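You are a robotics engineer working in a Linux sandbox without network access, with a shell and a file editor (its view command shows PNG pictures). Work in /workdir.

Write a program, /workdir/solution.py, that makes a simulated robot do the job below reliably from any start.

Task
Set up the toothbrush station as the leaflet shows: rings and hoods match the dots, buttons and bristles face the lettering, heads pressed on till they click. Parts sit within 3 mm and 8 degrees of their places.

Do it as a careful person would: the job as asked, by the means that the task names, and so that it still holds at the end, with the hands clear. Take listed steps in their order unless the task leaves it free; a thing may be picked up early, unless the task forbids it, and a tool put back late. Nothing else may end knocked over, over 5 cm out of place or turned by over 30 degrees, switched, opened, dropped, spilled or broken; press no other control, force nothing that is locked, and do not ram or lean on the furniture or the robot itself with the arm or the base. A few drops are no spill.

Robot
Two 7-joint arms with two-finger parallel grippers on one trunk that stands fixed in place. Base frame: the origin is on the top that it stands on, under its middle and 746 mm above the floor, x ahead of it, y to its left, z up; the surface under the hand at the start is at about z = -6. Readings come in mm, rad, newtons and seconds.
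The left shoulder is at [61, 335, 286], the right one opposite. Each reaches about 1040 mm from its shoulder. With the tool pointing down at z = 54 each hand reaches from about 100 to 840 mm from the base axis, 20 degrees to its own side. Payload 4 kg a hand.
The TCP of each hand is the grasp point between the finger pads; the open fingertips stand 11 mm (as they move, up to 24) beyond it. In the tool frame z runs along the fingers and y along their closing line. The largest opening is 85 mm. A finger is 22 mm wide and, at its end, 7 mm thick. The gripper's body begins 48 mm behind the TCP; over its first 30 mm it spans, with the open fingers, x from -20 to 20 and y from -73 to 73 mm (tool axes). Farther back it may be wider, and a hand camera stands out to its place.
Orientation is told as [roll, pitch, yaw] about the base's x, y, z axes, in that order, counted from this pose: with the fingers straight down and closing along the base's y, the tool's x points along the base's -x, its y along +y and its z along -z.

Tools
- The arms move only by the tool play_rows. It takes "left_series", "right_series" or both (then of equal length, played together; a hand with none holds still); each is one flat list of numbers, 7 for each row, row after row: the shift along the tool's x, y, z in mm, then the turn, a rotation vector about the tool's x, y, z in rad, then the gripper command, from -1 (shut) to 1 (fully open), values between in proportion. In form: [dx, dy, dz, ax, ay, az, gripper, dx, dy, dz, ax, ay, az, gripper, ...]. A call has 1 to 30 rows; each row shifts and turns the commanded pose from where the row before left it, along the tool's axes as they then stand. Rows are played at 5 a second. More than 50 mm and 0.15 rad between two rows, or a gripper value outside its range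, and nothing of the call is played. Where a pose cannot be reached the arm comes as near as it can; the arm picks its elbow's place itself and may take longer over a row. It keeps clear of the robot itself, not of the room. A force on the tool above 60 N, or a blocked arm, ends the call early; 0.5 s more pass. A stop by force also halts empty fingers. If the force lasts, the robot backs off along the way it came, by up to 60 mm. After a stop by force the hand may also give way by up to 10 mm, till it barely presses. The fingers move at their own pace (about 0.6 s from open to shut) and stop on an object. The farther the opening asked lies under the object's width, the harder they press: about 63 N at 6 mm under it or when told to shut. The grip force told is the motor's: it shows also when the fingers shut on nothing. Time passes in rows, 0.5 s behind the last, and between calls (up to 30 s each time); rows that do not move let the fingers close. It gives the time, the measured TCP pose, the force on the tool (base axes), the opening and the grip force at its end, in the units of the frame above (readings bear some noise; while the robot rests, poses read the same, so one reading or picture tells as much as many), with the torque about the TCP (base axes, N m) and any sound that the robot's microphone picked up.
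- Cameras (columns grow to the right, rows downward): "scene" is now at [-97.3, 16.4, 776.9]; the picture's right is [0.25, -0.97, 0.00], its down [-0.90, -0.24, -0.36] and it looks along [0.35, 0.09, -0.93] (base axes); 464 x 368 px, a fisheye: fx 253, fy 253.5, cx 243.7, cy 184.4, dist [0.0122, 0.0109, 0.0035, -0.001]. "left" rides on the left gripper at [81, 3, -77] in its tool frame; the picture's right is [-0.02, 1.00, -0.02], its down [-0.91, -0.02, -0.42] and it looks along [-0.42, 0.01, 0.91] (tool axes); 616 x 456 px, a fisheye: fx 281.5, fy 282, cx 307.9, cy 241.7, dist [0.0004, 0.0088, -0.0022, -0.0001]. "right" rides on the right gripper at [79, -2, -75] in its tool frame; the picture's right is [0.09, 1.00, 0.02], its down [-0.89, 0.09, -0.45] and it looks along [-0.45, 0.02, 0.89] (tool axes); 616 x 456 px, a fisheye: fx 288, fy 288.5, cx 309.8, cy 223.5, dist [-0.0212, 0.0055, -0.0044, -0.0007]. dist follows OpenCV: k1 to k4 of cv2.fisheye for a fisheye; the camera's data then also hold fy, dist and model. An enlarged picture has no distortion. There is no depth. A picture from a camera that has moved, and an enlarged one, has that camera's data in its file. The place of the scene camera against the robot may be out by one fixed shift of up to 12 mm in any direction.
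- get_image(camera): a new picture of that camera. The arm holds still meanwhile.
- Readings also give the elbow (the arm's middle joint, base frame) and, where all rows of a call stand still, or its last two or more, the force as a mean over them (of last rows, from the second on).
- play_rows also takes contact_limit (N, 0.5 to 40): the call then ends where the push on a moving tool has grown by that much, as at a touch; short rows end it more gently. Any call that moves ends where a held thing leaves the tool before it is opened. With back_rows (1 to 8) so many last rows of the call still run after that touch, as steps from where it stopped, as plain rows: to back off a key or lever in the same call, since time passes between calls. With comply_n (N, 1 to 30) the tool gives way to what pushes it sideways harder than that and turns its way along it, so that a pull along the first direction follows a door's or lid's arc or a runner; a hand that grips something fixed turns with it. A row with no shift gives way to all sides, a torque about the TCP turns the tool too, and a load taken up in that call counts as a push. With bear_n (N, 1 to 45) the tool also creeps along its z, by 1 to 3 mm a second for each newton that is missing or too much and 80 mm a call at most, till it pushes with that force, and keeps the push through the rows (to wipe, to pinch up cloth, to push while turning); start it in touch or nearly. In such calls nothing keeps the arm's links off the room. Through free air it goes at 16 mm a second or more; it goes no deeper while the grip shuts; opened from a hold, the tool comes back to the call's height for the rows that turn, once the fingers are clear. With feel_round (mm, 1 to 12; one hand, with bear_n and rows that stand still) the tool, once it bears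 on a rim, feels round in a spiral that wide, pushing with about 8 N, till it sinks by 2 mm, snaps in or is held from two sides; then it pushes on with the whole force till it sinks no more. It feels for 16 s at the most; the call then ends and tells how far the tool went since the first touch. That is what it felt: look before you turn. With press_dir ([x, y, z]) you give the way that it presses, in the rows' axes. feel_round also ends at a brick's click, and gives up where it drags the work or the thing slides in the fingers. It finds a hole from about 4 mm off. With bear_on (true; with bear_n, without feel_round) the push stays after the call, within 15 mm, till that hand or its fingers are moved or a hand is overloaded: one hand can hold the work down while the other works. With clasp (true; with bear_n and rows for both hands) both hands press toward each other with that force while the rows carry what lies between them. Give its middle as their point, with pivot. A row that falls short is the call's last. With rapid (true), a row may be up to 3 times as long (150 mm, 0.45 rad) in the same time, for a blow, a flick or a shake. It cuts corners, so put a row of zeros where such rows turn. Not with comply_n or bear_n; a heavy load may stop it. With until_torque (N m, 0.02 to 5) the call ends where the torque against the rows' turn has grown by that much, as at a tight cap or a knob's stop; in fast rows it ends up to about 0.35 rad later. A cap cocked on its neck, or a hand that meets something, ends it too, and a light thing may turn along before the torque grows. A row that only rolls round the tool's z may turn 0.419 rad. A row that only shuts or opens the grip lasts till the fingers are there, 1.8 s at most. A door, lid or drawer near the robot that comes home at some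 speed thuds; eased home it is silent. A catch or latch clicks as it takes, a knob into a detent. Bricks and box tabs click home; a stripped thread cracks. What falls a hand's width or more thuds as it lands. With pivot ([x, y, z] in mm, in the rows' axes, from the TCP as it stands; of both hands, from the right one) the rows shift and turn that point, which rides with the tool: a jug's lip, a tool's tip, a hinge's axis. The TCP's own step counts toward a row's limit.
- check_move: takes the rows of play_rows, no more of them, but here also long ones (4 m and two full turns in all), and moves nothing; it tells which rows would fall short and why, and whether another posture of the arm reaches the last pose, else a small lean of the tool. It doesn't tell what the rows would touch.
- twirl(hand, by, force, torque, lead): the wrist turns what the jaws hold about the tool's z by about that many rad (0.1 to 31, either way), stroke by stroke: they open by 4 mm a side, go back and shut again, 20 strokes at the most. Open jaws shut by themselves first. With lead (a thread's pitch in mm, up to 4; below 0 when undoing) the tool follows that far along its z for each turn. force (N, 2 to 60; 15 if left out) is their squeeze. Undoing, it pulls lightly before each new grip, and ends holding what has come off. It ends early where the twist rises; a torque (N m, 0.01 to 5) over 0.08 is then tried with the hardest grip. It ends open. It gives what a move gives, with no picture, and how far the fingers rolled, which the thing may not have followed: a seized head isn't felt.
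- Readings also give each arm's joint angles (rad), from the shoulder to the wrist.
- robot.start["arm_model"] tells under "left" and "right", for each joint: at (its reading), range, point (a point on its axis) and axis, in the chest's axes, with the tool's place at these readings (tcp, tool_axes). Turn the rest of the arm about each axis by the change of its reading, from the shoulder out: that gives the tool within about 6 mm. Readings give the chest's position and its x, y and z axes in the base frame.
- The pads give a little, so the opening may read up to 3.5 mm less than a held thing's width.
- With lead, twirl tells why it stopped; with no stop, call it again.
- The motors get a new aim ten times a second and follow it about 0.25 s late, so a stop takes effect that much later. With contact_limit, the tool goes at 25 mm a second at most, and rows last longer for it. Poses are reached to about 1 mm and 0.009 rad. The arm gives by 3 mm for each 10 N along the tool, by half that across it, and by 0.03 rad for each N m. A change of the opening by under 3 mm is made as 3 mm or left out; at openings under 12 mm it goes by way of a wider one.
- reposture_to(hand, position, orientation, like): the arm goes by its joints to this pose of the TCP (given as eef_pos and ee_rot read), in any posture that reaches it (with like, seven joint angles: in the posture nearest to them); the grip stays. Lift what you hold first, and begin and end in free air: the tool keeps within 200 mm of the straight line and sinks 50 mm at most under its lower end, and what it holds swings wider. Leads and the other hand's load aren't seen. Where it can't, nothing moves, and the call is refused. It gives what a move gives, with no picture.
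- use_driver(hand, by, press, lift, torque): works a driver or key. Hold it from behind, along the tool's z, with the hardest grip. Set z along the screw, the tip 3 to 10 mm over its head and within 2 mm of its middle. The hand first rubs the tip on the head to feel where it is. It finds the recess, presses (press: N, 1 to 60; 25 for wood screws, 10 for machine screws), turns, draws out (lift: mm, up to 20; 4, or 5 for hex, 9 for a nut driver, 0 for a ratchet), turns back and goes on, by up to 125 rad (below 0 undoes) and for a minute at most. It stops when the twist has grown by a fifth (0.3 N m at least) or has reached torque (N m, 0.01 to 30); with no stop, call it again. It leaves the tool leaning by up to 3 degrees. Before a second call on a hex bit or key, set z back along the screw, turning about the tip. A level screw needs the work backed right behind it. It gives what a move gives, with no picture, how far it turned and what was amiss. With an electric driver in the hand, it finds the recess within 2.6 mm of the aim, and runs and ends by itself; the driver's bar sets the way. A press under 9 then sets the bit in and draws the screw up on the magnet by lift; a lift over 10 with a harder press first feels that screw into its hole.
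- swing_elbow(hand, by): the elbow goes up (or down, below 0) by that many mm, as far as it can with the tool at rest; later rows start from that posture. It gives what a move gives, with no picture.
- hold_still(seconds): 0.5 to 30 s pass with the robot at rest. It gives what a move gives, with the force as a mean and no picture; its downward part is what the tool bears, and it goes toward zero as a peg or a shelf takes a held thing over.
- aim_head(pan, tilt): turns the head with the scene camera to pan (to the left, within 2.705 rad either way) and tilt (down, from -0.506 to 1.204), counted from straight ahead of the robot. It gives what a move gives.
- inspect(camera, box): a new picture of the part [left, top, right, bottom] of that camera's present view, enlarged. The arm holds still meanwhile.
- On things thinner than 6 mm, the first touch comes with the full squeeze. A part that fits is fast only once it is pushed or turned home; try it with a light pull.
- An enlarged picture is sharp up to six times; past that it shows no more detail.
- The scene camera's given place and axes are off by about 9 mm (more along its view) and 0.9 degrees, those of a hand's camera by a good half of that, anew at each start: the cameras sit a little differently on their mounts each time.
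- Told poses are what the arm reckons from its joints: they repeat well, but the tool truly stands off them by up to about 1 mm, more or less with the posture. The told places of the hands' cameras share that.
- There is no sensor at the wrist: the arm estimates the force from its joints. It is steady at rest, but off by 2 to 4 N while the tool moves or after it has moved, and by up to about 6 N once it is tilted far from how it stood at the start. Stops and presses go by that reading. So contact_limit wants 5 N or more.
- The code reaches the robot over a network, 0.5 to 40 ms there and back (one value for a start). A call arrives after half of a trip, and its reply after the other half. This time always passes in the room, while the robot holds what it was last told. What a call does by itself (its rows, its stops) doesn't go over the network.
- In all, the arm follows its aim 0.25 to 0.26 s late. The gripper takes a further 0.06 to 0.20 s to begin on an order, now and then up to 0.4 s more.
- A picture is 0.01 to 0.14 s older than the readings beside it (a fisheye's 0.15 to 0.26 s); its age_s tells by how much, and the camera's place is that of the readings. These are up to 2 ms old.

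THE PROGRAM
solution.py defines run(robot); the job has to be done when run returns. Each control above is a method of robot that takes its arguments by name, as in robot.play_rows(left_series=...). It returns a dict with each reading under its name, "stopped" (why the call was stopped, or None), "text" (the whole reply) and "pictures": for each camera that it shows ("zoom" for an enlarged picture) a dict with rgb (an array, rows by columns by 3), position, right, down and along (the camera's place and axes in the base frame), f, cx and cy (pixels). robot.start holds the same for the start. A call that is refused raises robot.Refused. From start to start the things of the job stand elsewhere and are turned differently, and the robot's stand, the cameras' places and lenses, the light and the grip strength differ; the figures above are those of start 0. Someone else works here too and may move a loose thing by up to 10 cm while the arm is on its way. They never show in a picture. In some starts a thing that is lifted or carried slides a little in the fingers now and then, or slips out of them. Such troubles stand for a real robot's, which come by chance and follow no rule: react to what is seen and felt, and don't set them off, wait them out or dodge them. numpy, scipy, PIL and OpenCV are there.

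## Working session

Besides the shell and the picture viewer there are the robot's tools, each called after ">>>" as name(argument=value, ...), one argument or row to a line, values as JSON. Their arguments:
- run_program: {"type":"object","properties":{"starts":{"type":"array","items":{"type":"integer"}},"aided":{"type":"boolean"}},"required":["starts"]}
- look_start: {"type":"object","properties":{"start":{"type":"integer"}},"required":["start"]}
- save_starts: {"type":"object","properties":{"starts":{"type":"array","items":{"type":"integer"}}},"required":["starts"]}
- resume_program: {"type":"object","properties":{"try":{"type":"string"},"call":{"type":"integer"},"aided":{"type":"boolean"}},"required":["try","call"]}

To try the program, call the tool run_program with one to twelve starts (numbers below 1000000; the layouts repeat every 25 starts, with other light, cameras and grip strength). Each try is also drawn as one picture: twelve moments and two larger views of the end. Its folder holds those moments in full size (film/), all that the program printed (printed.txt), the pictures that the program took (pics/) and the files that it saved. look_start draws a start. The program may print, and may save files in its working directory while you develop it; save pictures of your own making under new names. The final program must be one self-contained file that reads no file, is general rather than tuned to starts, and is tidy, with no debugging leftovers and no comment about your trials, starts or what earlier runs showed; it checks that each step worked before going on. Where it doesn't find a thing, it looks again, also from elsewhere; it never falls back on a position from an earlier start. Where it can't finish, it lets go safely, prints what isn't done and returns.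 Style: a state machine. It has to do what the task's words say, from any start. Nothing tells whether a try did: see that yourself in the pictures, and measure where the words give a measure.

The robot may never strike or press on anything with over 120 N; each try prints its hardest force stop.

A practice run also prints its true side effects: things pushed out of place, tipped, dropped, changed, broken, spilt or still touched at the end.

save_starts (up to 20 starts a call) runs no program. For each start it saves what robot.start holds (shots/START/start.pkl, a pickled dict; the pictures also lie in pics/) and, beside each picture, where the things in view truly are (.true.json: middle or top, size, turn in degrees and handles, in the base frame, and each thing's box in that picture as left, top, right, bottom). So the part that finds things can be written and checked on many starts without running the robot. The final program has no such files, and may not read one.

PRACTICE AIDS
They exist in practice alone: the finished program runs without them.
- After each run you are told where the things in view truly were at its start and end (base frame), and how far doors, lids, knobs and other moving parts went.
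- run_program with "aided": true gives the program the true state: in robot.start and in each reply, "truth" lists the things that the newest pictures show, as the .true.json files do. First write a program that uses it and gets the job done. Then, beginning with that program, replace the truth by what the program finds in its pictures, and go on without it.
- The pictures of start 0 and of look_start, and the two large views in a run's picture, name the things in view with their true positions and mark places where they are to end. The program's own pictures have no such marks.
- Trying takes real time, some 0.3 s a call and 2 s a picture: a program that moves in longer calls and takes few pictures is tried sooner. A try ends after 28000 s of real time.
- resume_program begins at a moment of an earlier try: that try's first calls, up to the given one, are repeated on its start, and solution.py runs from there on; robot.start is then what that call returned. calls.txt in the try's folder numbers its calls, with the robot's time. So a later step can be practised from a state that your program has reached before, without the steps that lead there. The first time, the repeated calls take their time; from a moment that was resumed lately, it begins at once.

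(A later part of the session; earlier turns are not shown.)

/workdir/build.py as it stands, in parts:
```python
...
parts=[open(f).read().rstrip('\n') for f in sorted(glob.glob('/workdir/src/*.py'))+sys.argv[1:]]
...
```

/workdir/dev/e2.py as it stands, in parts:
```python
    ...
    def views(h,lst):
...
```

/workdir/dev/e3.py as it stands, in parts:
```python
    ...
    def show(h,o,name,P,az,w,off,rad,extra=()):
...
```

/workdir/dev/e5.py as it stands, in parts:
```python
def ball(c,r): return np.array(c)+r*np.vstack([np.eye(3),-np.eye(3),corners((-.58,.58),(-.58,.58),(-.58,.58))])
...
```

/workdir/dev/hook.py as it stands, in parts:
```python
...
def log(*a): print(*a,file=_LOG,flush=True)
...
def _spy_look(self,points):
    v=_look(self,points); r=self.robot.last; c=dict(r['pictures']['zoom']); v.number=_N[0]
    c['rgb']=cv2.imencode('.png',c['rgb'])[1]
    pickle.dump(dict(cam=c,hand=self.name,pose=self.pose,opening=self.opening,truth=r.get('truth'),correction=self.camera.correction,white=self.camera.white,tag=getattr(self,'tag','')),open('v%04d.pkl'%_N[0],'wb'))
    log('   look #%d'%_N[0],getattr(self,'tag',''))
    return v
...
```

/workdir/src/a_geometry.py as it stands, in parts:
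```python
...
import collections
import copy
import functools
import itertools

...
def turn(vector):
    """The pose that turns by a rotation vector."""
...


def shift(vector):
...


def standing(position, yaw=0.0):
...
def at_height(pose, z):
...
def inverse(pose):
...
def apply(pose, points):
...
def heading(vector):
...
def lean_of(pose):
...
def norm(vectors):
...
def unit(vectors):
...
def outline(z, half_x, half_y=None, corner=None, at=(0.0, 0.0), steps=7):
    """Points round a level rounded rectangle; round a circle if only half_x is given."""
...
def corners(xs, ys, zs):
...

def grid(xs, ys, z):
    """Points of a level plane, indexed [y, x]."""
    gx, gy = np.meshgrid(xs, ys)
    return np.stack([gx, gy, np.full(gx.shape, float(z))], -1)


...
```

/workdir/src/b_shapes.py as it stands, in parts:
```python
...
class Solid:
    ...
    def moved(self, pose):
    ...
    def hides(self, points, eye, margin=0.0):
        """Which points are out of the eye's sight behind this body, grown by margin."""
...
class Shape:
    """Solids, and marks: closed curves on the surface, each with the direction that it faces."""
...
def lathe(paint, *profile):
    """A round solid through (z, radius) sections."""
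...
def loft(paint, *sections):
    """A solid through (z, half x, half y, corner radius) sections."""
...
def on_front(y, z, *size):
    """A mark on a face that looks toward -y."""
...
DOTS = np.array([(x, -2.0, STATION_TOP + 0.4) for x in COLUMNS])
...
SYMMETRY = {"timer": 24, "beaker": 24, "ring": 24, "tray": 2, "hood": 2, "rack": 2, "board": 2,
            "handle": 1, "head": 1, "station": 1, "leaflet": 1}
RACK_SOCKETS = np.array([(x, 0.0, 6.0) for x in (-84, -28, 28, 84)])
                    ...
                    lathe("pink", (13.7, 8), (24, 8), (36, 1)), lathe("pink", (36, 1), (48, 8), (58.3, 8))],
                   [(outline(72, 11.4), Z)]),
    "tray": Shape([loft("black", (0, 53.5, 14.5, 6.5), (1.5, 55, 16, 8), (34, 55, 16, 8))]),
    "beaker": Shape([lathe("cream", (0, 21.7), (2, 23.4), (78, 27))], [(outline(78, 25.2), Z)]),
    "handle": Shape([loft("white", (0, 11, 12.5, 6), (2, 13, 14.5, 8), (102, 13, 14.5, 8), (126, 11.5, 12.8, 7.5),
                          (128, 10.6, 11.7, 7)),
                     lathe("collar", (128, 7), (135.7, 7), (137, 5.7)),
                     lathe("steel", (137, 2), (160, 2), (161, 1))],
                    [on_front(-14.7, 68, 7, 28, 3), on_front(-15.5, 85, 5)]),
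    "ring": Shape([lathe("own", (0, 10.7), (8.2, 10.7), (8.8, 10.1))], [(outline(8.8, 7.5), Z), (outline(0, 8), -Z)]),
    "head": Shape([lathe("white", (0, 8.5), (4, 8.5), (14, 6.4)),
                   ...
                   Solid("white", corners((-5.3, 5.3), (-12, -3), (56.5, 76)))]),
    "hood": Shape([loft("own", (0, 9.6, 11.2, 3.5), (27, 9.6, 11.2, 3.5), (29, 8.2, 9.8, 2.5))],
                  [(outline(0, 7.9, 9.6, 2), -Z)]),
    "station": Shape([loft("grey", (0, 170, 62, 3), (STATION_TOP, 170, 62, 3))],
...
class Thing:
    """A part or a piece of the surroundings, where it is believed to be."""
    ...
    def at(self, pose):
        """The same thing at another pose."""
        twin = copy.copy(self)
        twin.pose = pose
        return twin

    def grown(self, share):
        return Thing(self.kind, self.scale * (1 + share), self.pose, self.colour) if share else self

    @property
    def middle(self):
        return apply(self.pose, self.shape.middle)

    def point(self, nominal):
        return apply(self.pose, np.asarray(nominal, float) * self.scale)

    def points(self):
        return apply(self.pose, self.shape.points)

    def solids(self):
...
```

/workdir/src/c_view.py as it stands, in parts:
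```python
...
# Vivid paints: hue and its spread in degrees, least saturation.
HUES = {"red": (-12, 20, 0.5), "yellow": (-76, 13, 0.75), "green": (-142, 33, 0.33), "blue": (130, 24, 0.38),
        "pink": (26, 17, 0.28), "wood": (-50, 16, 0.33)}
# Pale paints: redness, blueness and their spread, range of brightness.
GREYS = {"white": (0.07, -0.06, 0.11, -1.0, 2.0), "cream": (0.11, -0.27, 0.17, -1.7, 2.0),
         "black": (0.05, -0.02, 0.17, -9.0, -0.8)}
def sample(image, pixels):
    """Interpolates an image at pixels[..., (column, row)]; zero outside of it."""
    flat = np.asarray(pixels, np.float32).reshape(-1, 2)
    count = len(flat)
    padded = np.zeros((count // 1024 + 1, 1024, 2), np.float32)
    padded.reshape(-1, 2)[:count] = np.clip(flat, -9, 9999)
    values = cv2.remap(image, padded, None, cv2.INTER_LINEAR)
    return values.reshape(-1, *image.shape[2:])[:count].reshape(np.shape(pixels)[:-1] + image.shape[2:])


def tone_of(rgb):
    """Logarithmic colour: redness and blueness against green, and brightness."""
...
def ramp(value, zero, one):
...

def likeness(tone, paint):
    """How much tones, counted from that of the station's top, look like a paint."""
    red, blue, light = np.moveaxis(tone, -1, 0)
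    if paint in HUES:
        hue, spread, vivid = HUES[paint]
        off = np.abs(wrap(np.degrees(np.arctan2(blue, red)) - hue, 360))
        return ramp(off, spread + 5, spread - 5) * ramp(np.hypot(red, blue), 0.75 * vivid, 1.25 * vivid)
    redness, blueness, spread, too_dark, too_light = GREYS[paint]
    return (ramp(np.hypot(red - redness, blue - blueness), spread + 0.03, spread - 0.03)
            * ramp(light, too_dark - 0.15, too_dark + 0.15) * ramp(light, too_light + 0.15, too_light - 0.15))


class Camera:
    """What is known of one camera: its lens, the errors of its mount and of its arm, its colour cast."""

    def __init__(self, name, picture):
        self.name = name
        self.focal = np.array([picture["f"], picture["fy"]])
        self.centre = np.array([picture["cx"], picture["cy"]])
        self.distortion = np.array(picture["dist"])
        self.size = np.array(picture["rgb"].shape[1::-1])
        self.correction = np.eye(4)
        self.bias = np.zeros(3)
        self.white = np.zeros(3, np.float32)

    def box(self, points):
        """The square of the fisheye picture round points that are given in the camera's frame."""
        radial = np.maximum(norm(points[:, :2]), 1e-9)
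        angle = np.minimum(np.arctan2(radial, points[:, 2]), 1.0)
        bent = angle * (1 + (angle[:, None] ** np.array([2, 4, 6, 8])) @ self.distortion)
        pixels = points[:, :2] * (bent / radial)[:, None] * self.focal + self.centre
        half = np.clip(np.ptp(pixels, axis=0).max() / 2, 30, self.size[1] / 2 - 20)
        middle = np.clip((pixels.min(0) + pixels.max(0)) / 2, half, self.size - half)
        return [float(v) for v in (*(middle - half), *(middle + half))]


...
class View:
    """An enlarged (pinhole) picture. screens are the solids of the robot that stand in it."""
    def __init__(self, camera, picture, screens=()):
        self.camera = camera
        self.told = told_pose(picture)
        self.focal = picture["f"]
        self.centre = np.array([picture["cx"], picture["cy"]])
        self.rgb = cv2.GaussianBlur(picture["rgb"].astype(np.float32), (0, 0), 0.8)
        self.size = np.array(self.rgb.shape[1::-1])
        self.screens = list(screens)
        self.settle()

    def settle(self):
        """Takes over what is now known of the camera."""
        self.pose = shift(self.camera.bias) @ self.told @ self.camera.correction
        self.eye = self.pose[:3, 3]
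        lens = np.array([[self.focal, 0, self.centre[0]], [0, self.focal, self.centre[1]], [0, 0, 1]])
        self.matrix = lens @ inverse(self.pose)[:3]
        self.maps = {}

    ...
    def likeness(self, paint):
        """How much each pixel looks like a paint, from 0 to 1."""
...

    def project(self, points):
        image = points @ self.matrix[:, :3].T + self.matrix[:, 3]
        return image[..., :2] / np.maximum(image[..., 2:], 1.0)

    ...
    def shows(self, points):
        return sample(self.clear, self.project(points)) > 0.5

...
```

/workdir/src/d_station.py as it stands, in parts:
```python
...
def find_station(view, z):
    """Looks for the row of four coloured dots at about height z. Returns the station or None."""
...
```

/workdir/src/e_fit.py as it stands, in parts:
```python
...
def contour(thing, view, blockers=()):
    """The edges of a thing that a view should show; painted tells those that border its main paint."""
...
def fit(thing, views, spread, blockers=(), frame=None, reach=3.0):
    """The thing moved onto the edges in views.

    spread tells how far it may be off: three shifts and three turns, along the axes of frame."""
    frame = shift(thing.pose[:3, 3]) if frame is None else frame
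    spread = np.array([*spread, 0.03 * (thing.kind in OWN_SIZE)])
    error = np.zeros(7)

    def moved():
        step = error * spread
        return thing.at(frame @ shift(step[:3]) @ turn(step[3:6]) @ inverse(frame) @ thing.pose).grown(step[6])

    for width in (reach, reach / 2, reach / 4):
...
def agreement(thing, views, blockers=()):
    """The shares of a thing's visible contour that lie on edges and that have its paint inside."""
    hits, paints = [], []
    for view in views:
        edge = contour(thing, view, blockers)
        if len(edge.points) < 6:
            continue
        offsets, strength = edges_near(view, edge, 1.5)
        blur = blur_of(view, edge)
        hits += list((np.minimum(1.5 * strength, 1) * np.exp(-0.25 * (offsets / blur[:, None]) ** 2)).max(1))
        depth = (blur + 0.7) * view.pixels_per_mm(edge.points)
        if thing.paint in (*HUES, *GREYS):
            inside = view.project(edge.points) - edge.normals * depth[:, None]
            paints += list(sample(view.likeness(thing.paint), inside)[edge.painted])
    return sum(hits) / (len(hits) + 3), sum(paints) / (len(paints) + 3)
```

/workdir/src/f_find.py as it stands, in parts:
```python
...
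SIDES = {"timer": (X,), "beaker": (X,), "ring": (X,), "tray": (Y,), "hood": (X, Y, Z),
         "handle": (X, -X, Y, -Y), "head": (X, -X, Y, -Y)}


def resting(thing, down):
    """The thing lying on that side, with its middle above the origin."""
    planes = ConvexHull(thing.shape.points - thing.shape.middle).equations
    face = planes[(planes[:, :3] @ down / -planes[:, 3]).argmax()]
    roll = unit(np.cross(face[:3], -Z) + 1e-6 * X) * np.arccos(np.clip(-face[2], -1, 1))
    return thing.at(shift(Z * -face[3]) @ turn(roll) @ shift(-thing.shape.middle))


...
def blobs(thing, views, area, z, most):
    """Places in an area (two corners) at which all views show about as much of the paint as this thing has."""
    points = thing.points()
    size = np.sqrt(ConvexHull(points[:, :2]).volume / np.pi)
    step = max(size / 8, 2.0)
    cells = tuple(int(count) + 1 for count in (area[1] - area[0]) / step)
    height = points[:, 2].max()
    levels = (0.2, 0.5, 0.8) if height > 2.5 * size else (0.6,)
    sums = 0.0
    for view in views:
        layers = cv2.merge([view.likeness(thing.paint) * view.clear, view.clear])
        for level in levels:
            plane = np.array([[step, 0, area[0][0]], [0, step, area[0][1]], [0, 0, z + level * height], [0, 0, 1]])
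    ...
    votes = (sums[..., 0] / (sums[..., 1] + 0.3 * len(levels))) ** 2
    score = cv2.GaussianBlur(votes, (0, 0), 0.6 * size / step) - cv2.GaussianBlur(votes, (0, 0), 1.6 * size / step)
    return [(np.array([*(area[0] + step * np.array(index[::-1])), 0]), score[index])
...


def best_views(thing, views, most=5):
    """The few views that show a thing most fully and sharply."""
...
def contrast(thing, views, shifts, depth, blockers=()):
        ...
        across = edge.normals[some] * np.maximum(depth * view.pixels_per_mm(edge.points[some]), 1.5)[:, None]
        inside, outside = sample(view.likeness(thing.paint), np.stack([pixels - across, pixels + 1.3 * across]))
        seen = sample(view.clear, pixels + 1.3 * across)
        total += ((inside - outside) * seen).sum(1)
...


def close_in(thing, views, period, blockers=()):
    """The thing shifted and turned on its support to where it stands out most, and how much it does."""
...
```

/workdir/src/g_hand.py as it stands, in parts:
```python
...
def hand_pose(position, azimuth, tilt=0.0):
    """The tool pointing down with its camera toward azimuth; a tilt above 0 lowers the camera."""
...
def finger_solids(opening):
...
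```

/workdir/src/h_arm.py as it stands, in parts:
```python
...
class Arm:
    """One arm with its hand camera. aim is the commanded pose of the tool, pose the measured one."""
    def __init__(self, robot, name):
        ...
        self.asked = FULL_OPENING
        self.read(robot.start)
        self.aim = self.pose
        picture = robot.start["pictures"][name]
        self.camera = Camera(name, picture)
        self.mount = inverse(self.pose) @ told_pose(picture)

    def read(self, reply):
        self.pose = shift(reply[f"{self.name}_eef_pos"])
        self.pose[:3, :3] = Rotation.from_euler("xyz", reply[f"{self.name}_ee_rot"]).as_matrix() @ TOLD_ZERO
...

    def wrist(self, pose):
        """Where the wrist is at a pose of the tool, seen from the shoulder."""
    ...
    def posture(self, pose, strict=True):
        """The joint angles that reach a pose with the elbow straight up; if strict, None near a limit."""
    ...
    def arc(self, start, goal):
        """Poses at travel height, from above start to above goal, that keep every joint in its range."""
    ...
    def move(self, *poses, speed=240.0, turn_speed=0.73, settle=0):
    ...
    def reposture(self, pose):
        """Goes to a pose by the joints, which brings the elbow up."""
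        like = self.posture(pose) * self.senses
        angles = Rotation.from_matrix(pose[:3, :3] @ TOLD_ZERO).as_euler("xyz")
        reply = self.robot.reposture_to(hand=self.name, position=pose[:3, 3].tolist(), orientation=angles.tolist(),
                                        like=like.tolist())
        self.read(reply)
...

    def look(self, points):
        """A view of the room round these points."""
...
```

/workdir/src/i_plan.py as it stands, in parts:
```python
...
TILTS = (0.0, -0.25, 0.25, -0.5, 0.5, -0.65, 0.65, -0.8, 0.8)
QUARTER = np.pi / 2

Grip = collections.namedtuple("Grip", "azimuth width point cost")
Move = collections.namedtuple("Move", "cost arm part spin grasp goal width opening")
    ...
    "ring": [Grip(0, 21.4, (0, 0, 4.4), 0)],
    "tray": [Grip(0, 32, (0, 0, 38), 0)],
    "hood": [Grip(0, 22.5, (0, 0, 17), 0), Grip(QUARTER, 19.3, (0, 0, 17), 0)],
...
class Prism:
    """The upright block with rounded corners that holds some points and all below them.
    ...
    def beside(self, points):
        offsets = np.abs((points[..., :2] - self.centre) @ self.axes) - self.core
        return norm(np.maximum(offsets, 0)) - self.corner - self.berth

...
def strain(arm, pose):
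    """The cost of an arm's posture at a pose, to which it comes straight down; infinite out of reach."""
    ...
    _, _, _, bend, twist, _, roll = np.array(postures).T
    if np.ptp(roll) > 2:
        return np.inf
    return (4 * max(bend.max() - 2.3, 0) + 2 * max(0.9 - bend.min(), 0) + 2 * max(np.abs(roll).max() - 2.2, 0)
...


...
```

View /workdir/pics/a.png

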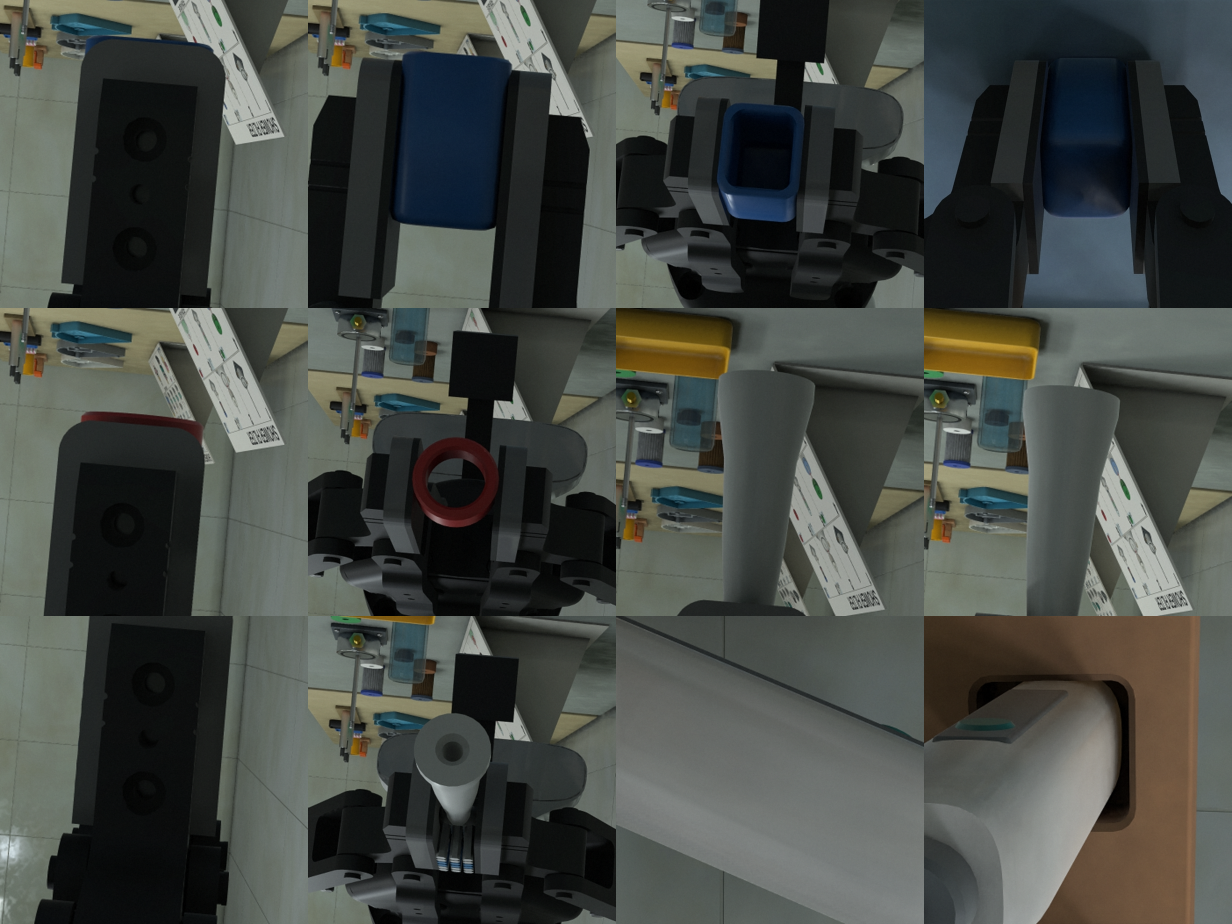

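```bash
cd /workdir && free -g | head -2 && python - <<'E'
p='src/b_shapes.py'; s=open(p).read()
s=s.replace('[(outline(72, 11.4), Z)]','[(outline(72, 11), Z)]')
s=s.replace('''Shape([loft("black", (0, 53.5, 14.5, 6.5), (1.5, 55, 16, 8), (34, 55, 16, 8))])''','''Shape([loft("black", (34, 53, 13.8, 6.4), (34.1, 53, 13.8, 6.4)),
                   loft("steel", (0, 53, 14.5, 7), (34, 55, 15.8, 8.3))])''')
s=s.replace('(2, 23.4), (78, 27))], [(outline(78, 25.2), Z)]','(2, 23.2), (78, 27.1))], [(outline(78, 25.1), Z)]')
s=s.replace('''(102, 13, 14.5, 8), (126, 11.5, 12.8, 7.5),
                          (128, 10.6, 11.7, 7))''','''(101, 12.8, 14.5, 8), (126, 10.9, 12.4, 7.5),
                          (128, 10.3, 11.8, 7))''').replace('on_front(-14.7, 68, 7, 28, 3)','on_front(-14.7, 68, 7, 28, 1)')
s=s.replace('''lathe("own", (0, 10.7), (8.2, 10.7), (8.8, 10.1))], [(outline(8.8, 7.5), Z), (outline(0, 8), -Z)]''','''lathe("own", (0, 10), (0.8, 10.7), (8.8, 10.7))], [(outline(8.8, 7.4), Z), (outline(0, 8), -Z)]''')
s=s.replace('''(0, 9.6, 11.2, 3.5), (27, 9.6, 11.2, 3.5), (29, 8.2, 9.8, 2.5))],
                  [(outline(0, 7.9, 9.6, 2), -Z)]''','''(0, 9.3, 10.9, 3.6), (27.2, 9.2, 10.8, 3.7), (29, 7.4, 9.1, 2))],
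                  [(outline(0, 7, 8.8, 1.5), -Z)]''')
open(p,'w').write(s)

p='src/a_geometry.py'; s=open(p).read()
s=s.replace('import copy\n','import copy\nimport enum\n')
s=s.replace('''def grid(xs, ys, z):''','''def ball(centre, radius):
    """Points all round a centre."""
    return centre + radius * unit(corners((-1, 0, 1), (-1, 0, 1), (-1, 0, 1)))


def grid(xs, ys, z):''')
open(p,'w').write(s)

p='src/c_view.py'; s=open(p).read()
s=s.replace('values = cv2.remap(image, padded, None, cv2.INTER_LINEAR)\n','values = cv2.remap(image, padded, None, cv2.INTER_LINEAR).astype(np.float32)\n')
s=s.replace('picture["rgb"].astype(np.float32)','picture["rgb"]')
a=s.index('    @property\n    def clear'); b=s.index('    def project(self')
s=s[:a]+'''    def layer(self, paint):
        """How much each pixel looks like a paint, from 0 to 255; "clear" is 255 where no screen stands."""
        if not self.layers:
            clear = self.layers["clear"] = np.full(self.rgb.shape[:2], 255, np.uint8)
            for solid in self.screens:
                cv2.fillConvexPoly(clear, cv2.convexHull(self.project(solid.points).astype(np.int32)), 0)
            for name, share in likenesses(tone_of(self.rgb) - self.camera.white):
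                self.layers[name] = (share * clear).astype(np.uint8)
        return self.layers[paint]

    def share(self, paint, pixels):
        return sample(self.layer(paint), pixels) / 255

'''+s[b:]
s=s.replace('self.maps = {}','self.layers = {}').replace('return sample(self.clear, self.project(points)) > 0.5','return self.share("clear", self.project(points)) > 0.5')
a=s.index('def likeness(tone'); b=s.index('class Camera')
s=s[:a]+'''def likenesses(tone):
    """For each paint, how much tones look like it. They are counted from the tone of the station's top."""
    red, blue, light = cv2.split(tone)
    saturation, angle = cv2.cartToPolar(red, blue, angleInDegrees=True)
    for paint, (hue, spread, vivid) in HUES.items():
        off = 180 - np.abs(np.abs(angle - hue) - 180)
        yield paint, ramp(off, spread + 5, spread - 5) * ramp(saturation, 0.75 * vivid, 1.25 * vivid)
    for paint, (redness, blueness, spread, too_dark, too_light) in GREYS.items():
        yield paint, (ramp(cv2.magnitude(red - redness, blue - blueness), spread + 0.03, spread - 0.03)
                      * ramp(light, too_dark - 0.15, too_dark + 0.15) * ramp(light, too_light + 0.15, too_light - 0.15))


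'''+s[b:]
s=s.replace('''"red": (-12, 20, 0.5), "yellow": (-76, 13, 0.75), "green": (-142, 33, 0.33), "blue": (130, 24, 0.38),
        "pink": (26, 17, 0.28), "wood": (-50, 16, 0.33)}''','''"red": (351, 22, 0.5), "yellow": (285, 13, 0.7), "green": (218, 33, 0.33), "blue": (126, 27, 0.38),
        "pink": (26, 17, 0.28), "wood": (310, 16, 0.33)}''')
open(p,'w').write(s)

p='src/e_fit.py'; s=open(p).read()
s=s.replace('sample(view.likeness(thing.paint), inside)','view.share(thing.paint, inside)')
open(p,'w').write(s)

p='src/f_find.py'; s=open(p).read()
a=s.index('    points = thing.points()\n    size'); b=s.index('    score = cv2.GaussianBlur(votes')
s=s[:a]+'''    points = np.vstack([solid.points for solid in thing.solids() if solid.paint == thing.shape.solids[0].paint])
    size = np.sqrt(ConvexHull(points[:, :2]).volume / np.pi)
    step = max(size / 8, 2.5)
    cells = tuple(int(count) + 1 for count in (area[1] - area[0]) / step)
    low, height = z + points[:, 2].min(), np.ptp(points[:, 2])
    levels = (0.2, 0.5, 0.8) if height > 2.5 * size else (0.6,)
    sums = np.zeros((2, *cells[::-1]), np.float32)
    for view, level in itertools.product(views, levels):
        plane = np.array([[step, 0, area[0][0]], [0, step, area[0][1]], [0, 0, low + level * height], [0, 0, 1]])
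        for total, paint in zip(sums, (thing.paint, "clear")):
            total += cv2.warpPerspective(view.layer(paint), view.matrix @ plane, cells,
                                         flags=cv2.INTER_NEAREST | cv2.WARP_INVERSE_MAP)
    votes = (sums[0] / (sums[1] + 75 * len(levels))) ** 2
'''+s[b:]
s=s.replace('sample(view.likeness(thing.paint), np.stack','view.share(thing.paint, np.stack').replace('sample(view.clear, pixels + 1.3 * across)','view.share("clear", pixels + 1.3 * across)')
s+='''

def shade(thing, views, blockers=()):
    """The evidence that a thing's first mark (a handle's panel, a hood's mouth) is dark wherever it should show."""
    curve, facing = thing.shape.marks[0]
    inner, outer = (apply(thing.pose, curve + unit(curve - curve.mean(0)) * (1.6 * side)) for side in (-1, 1))
    if thing.kind == "handle":
        inner, outer = (thing.point(corners((-x, x), [y], range(44, 96, 5))) for x, y in ((4, -14.7), (10, -12.7)))
    evidence = 0.0
    for view in views:
        squareness = unit(view.eye - inner.mean(0)) @ thing.pose[:3, :3] @ facing
        seen = view.shows(inner) & view.shows(outer)
        for solid in blockers:
            seen[seen] = ~solid.hides(inner[seen], view.eye)
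        inside, outside = (tone_of(sample(view.rgb, view.project(points)))[:, 2] for points in (inner, outer))
        evidence += ramp(squareness, 0.05, 0.35) * ((ramp(outside - inside, 0.05, 0.35) - 0.35) * seen).mean()
    return evidence


def oriented(thing, views, blockers=()):
    """Of the ways round that give about the same contour, the one that the views bear out."""
    if thing.kind == "handle":
        twists = [Z * angle for angle in np.arange(12) * np.pi / 6]
    elif thing.kind == "hood":
        twists = [X * 0, (X if abs(thing.pose[2, 0]) > 0.7 else Y) * np.pi]
    else:
        return thing
    middle = shift(thing.shape.middle)
    options = [fit(thing.at(thing.pose @ middle @ turn(twist) @ inverse(middle)), views, ON_SUPPORT, blockers)
               for twist in twists]
    return max(options, key=lambda option: shade(option, views, blockers) + 2 * agreement(option, views, blockers)[0])
'''
s=s.replace('''

def resting(''','''
ON_SUPPORT = (2, 2, 0.3, 0, 0, 0.2)


def resting(''',1).replace('(X, -X, Y, -Y)}\n\nON','(X, -X, Y, -Y)}\nON')
open(p,'w').write(s)

p='src/e_fit.py'; s=open(p).read()
s=s.replace('frame = shift(thing.pose[:3, 3]) if frame is None else frame','frame = shift(thing.point((0, 0, thing.shape.middle[2]))) if frame is None else frame')
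open(p,'w').write(s)

p='src/i_plan.py'; s=open(p).read()
s=s.replace('return norm(np.maximum(offsets, 0)) - self.corner - self.berth','return norm(np.maximum(offsets, 0)) + np.minimum(offsets.max(-1), 0) - self.corner - self.berth')
s=s.replace('''    if np.ptp(roll) > 2:
''','''    wrist = np.abs(arm.wrist(pose) + arm.shoulder)[:2]
    if np.ptp(roll) > 2 or (wrist > np.maximum(np.abs(pose[:2, 3]) + 40, ROOM_TO_LEAN)).any():
''')
s=s.replace('QUARTER = np.pi / 2\n','QUARTER = np.pi / 2\nROOM_TO_LEAN = (600.0, 470.0)\n')
s=s.replace('"tray": [Grip(0, 32, (0, 0, 38), 0)]','"tray": [Grip(0, 31.6, (0, 0, 36), 0)]')
open(p,'w').write(s)

p='src/h_arm.py'; s=open(p).read()
s=s.replace('''        self.read(robot.start)
        self.aim = self.pose
        picture = robot.start["pictures"][name]
        self.camera = Camera(name, picture)
''','''        picture = robot.start["pictures"][name]
        self.camera = Camera(name, picture)
        self.read(robot.start)
        self.aim = self.pose
''')
s=s.replace('self.pose = shift(reply[f"{self.name}_eef_pos"])','self.pose = shift(reply[f"{self.name}_eef_pos"] + self.camera.bias)')
s=s.replace('''        like = self.posture(pose) * self.senses
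''','''        like = self.posture(pose, strict=False) * self.senses
''').replace('''position=pose[:3, 3].tolist(), orientation=angles.tolist(),
                                        like=like.tolist())''','''position=(pose[:3, 3] - self.camera.bias).tolist(),
                                        orientation=angles.tolist(), like=like.tolist())''')
a=s.index('    def look(self')
s=s[:a]+'''    def viewpoint(self, target, distance, azimuth, tilt):
        """The tool's pose at which the camera looks straight at a target from that far."""
        pose = hand_pose((0, 0, 0), azimuth, tilt)
        lens = pose @ self.mount
        return shift(target - lens[:3, 2] * distance - lens[:3, 3]) @ pose

    def before_lens(self, points):
        return apply(inverse(self.pose @ self.mount @ self.camera.correction), points)

    def faces(self, point):
        """Whether a point lies well within the camera's field."""
        right, down, _ = unit(self.before_lens(point))
        return abs(right) < 0.7 and -0.55 < down < 0.55

    def look(self, points):
        """A view of the room round these points."""
        reply = self.robot.inspect(camera=self.name, box=self.camera.box(self.before_lens(points)))
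        fingers = [solid.moved(self.pose) for solid in finger_solids(round(self.opening))]
        return View(self.camera, reply["pictures"]["zoom"], fingers)
'''
open(p,'w').write(s)
E
cat > src/j_scene.py <<'E'
# ---------------------------------------------------------------- what is where

TABLE = np.array([[-80.0, -680.0], [760.0, 620.0]])
TRUNK = [Prism(outline(45, 48), 8), Prism(corners((-75, 45), (-30, 30), [110]), 10),
         Prism(corners((-90, 15), (-15, 15), [800]), 15)]


def area_round(points, margin):
    return np.array([points[:, :2].min(0) - margin, points[:, :2].max(0) + margin])


class Scene:
    """The parts, and the props among which they stand: station, leaflet, board and rack."""

    def __init__(self, station):
        self.props = {"station": station}
        self.parts = []
        self.table = station.pose[2, 3]

    @property
    def station(self):
        return self.props["station"]

    def things(self, *but):
        return [thing for thing in (*self.props.values(), *self.parts) if thing not in but]

    def blockers(self, thing, *but):
        """The solids that may hide some of a thing."""
        return [solid for other in self.things(thing, *but) for solid in other.solids()
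                if norm(other.middle - thing.middle) < 2 * other.shape.radius + thing.shape.radius + 30]

    def prisms(self, *but):
        """The room that a hand has to keep out of."""
        prisms = list(TRUNK)
        for thing in self.things(*but):
            if thing.kind == "leaflet":
                prisms += [Prism(thing.point(corners((-210, 210), (y, 186), [38 + 1.73 * y])), 6)
                           for y in range(0, 150, 19)]
            else:
                prisms += [Prism(solid.points) for solid in thing.solids()]
        return prisms

    def find_prop(self, kind, views):
        model = resting(Thing(kind, 1.0, np.eye(4)), -Z)
        best = 0.1
        for place, strength in blobs(model, views, TABLE, self.table, 4):
            thing = model.at(shift(place + Z * self.table) @ model.pose)
            thing, standout = close_in(thing, best_views(thing, views, 10), 2 * np.pi / SYMMETRY[kind])
            if standout * strength > best and abs(thing.middle[1]) + thing.shape.radius < 750:
                best = standout * strength
                self.props[kind] = fit(thing, best_views(thing, views, 10), (5, 5, 0, 0, 0, 0.05), reach=6)

    def find_rack(self, views):
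        """The rack lies along the handles that stand in it."""
        feet = sorted((part.pose[:3, 3] for part in self.parts if part.kind == "handle"), key=lambda foot: foot[1])
        if len(feet) == len(RACK_SOCKETS):
            pose = at_height(standing(np.mean(feet, 0), heading(feet[-1] - feet[0])), self.table)
            rack = Thing("rack", self.station.scale, pose)
            self.props["rack"] = fit(rack, best_views(rack, views), (1, 1, 0, 0, 0, 0.01), self.blockers(rack))

    def floors(self, model, area):
        """Where a part may rest: (height, area, test of a place) for the table and the top of each prop."""
        tops = {kind: Prism(prop.points()) for kind, prop in self.props.items()}
        yield self.table, area, lambda place: all(top.beside(place) > 0 for top in tops.values())
        if model.kind == "handle" and lean_of(model.pose) < 0.1:
            yield self.table + RACK_SOCKETS[0, 2] * model.scale, area, lambda place: tops["station"].beside(place) > 0
        for kind in tops.keys() - {"leaflet"}:
            within = np.clip(area_round(self.props[kind].points(), 25), *area)
            if np.ptp(within, axis=0).min() > 20:
                yield tops[kind].top, within, lambda place, top=tops[kind]: top.beside(place) < 3

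    def find_parts(self, kind, colour, count, views, area, sides):
        """Adds up to count more parts of a kind that rest on one of these sides. Returns those found."""
        rated = []
        for side in sides:
            model = resting(Thing(kind, self.station.scale, np.eye(4), colour), side)
            period = 2 * np.pi / (SYMMETRY[kind] if side[2] else 1)
            for z, within, bears in self.floors(model, area):
                for place, _ in blobs(model, views, within, z, count + 4):
                    thing = model.at(shift(place + Z * z) @ model.pose)
                    if not bears(place) or self.taken(thing):
                        continue
                    some, blockers = best_views(thing, views), self.blockers(thing)
                    thing, standout = close_in(thing, some, period, blockers)
                    if standout > 0.15:
                        thing = fit(thing, some, ON_SUPPORT, blockers, reach=2)
                        edges = agreement(thing, some, blockers)[0]
                        rated.append((edges + standout / 2, thing))
        found = []
        self.rated = sorted(rated, key=lambda entry: -entry[0])
        for rating, thing in self.rated:
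            if len(found) < count and rating > 0.62 and not self.taken(thing):
                found.append(thing)
                self.parts.append(thing)
        for thing in found:
            thing.pose = oriented(thing, best_views(thing, views, 10), self.blockers(thing)).pose
        return found

    def taken(self, thing):
        """Whether a known part fills the place of this one."""
        return any(norm(part.middle - thing.middle) < 13 or solid.hides(thing.middle[None], thing.middle + Z, 3)[0]
                   for part in self.parts for solid in part.solids())

    def track(self, thing, views, spread, *but):
        """Fits a thing anew if the last of the views still shows it about there. Returns whether it does."""
        blockers = self.blockers(thing, *but)
        found = fit(thing, views, spread, blockers)
        edges, paint = self.last = agreement(found, views[-1:], blockers)
        there = edges > 0.5 and (paint > 0.2 or thing.kind == "station")
        if there:
            thing.pose = found.pose
        return there

    def gone(self, thing, view):
        """Whether a view shows a thing's place clearly, and empty."""
        blockers = self.blockers(thing)
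        if view.shows(thing.points()).mean() < 0.9:
            return False
        if len(contour(thing, view, blockers).points) < 0.7 * len(contour(thing, view).points):
            return False
        edges, paint = agreement(fit(thing, [view], ON_SUPPORT, blockers), [view], blockers)
        return edges + paint / 2 < 0.35
E
cat > dev/e8.py <<'E'
LOOKOUTS = ((170, 470, 1.57), (430, 420, 0.0), (410, 130, 0.0), (170, 110, -1.57))
CLOSE_LOOKS = ((330, -2.6, -0.1), (380, -1.57, 0.25), (265, -0.2, -0.42), (300, 1.2, -0.1))
TILES = grid((70, 320, 570), (-510, -255, 0, 255, 510), 20).reshape(-1, 3)
def run2(robot):
    arms=[Arm(robot,h) for h in('left','right')]
    for a in arms: a.move(at_height(a.aim,max(a.aim[2,3],310)),shift(np.array([320,a.side*335,350])-a.aim[:3,3])@a.aim)
    robot.aim_head(pan=0.0,tilt=1.05)
    for a in arms: a.reposture(hand_pose((260,a.side*400,350),0))
    st=None
    for a in arms:
        for x,y,az in LOOKOUTS:
            P=a.viewpoint(np.array([x,a.side*y,0]),440,a.side*az,-0.42)
            log(P[:3,3],a.posture(P))
            a.move(*a.arc(a.aim,P),P,settle=2)
            a.tag='wide'; w=a.look(ball((x,a.side*y,0),400))
            if y<200: st=st or find_station(w,28)
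            a.tag='tile'
            for t in TILES:
                if a.faces(t): a.look(t+corners((-150,150),(-150,150),[0]))
        C=st.point(DOTS.mean(0)); a.tag='cal'
        for d,az,tilt in CLOSE_LOOKS:
            P=a.viewpoint(C,d,a.side*az,tilt); log(P[:3,3],a.posture(P))
            if strain(a,P)<np.inf: a.move(*a.arc(a.aim,P),P,settle=2); a.look(ball(C,115))
        a.move(at_height(a.aim,350)); a.reposture(hand_pose((260,a.side*400,350),0))
E
sed -i 's/correction=self.camera.correction,/correction=self.camera.correction,bias=self.camera.bias,/; /^def ball/d' dev/hook.py
python build.py dev/hook.py dev/e8.py && python -c "import solution"
```

```text
               total        used        free      shared  buff/cache   available
Mem:               3           0           3           0           0           3
```

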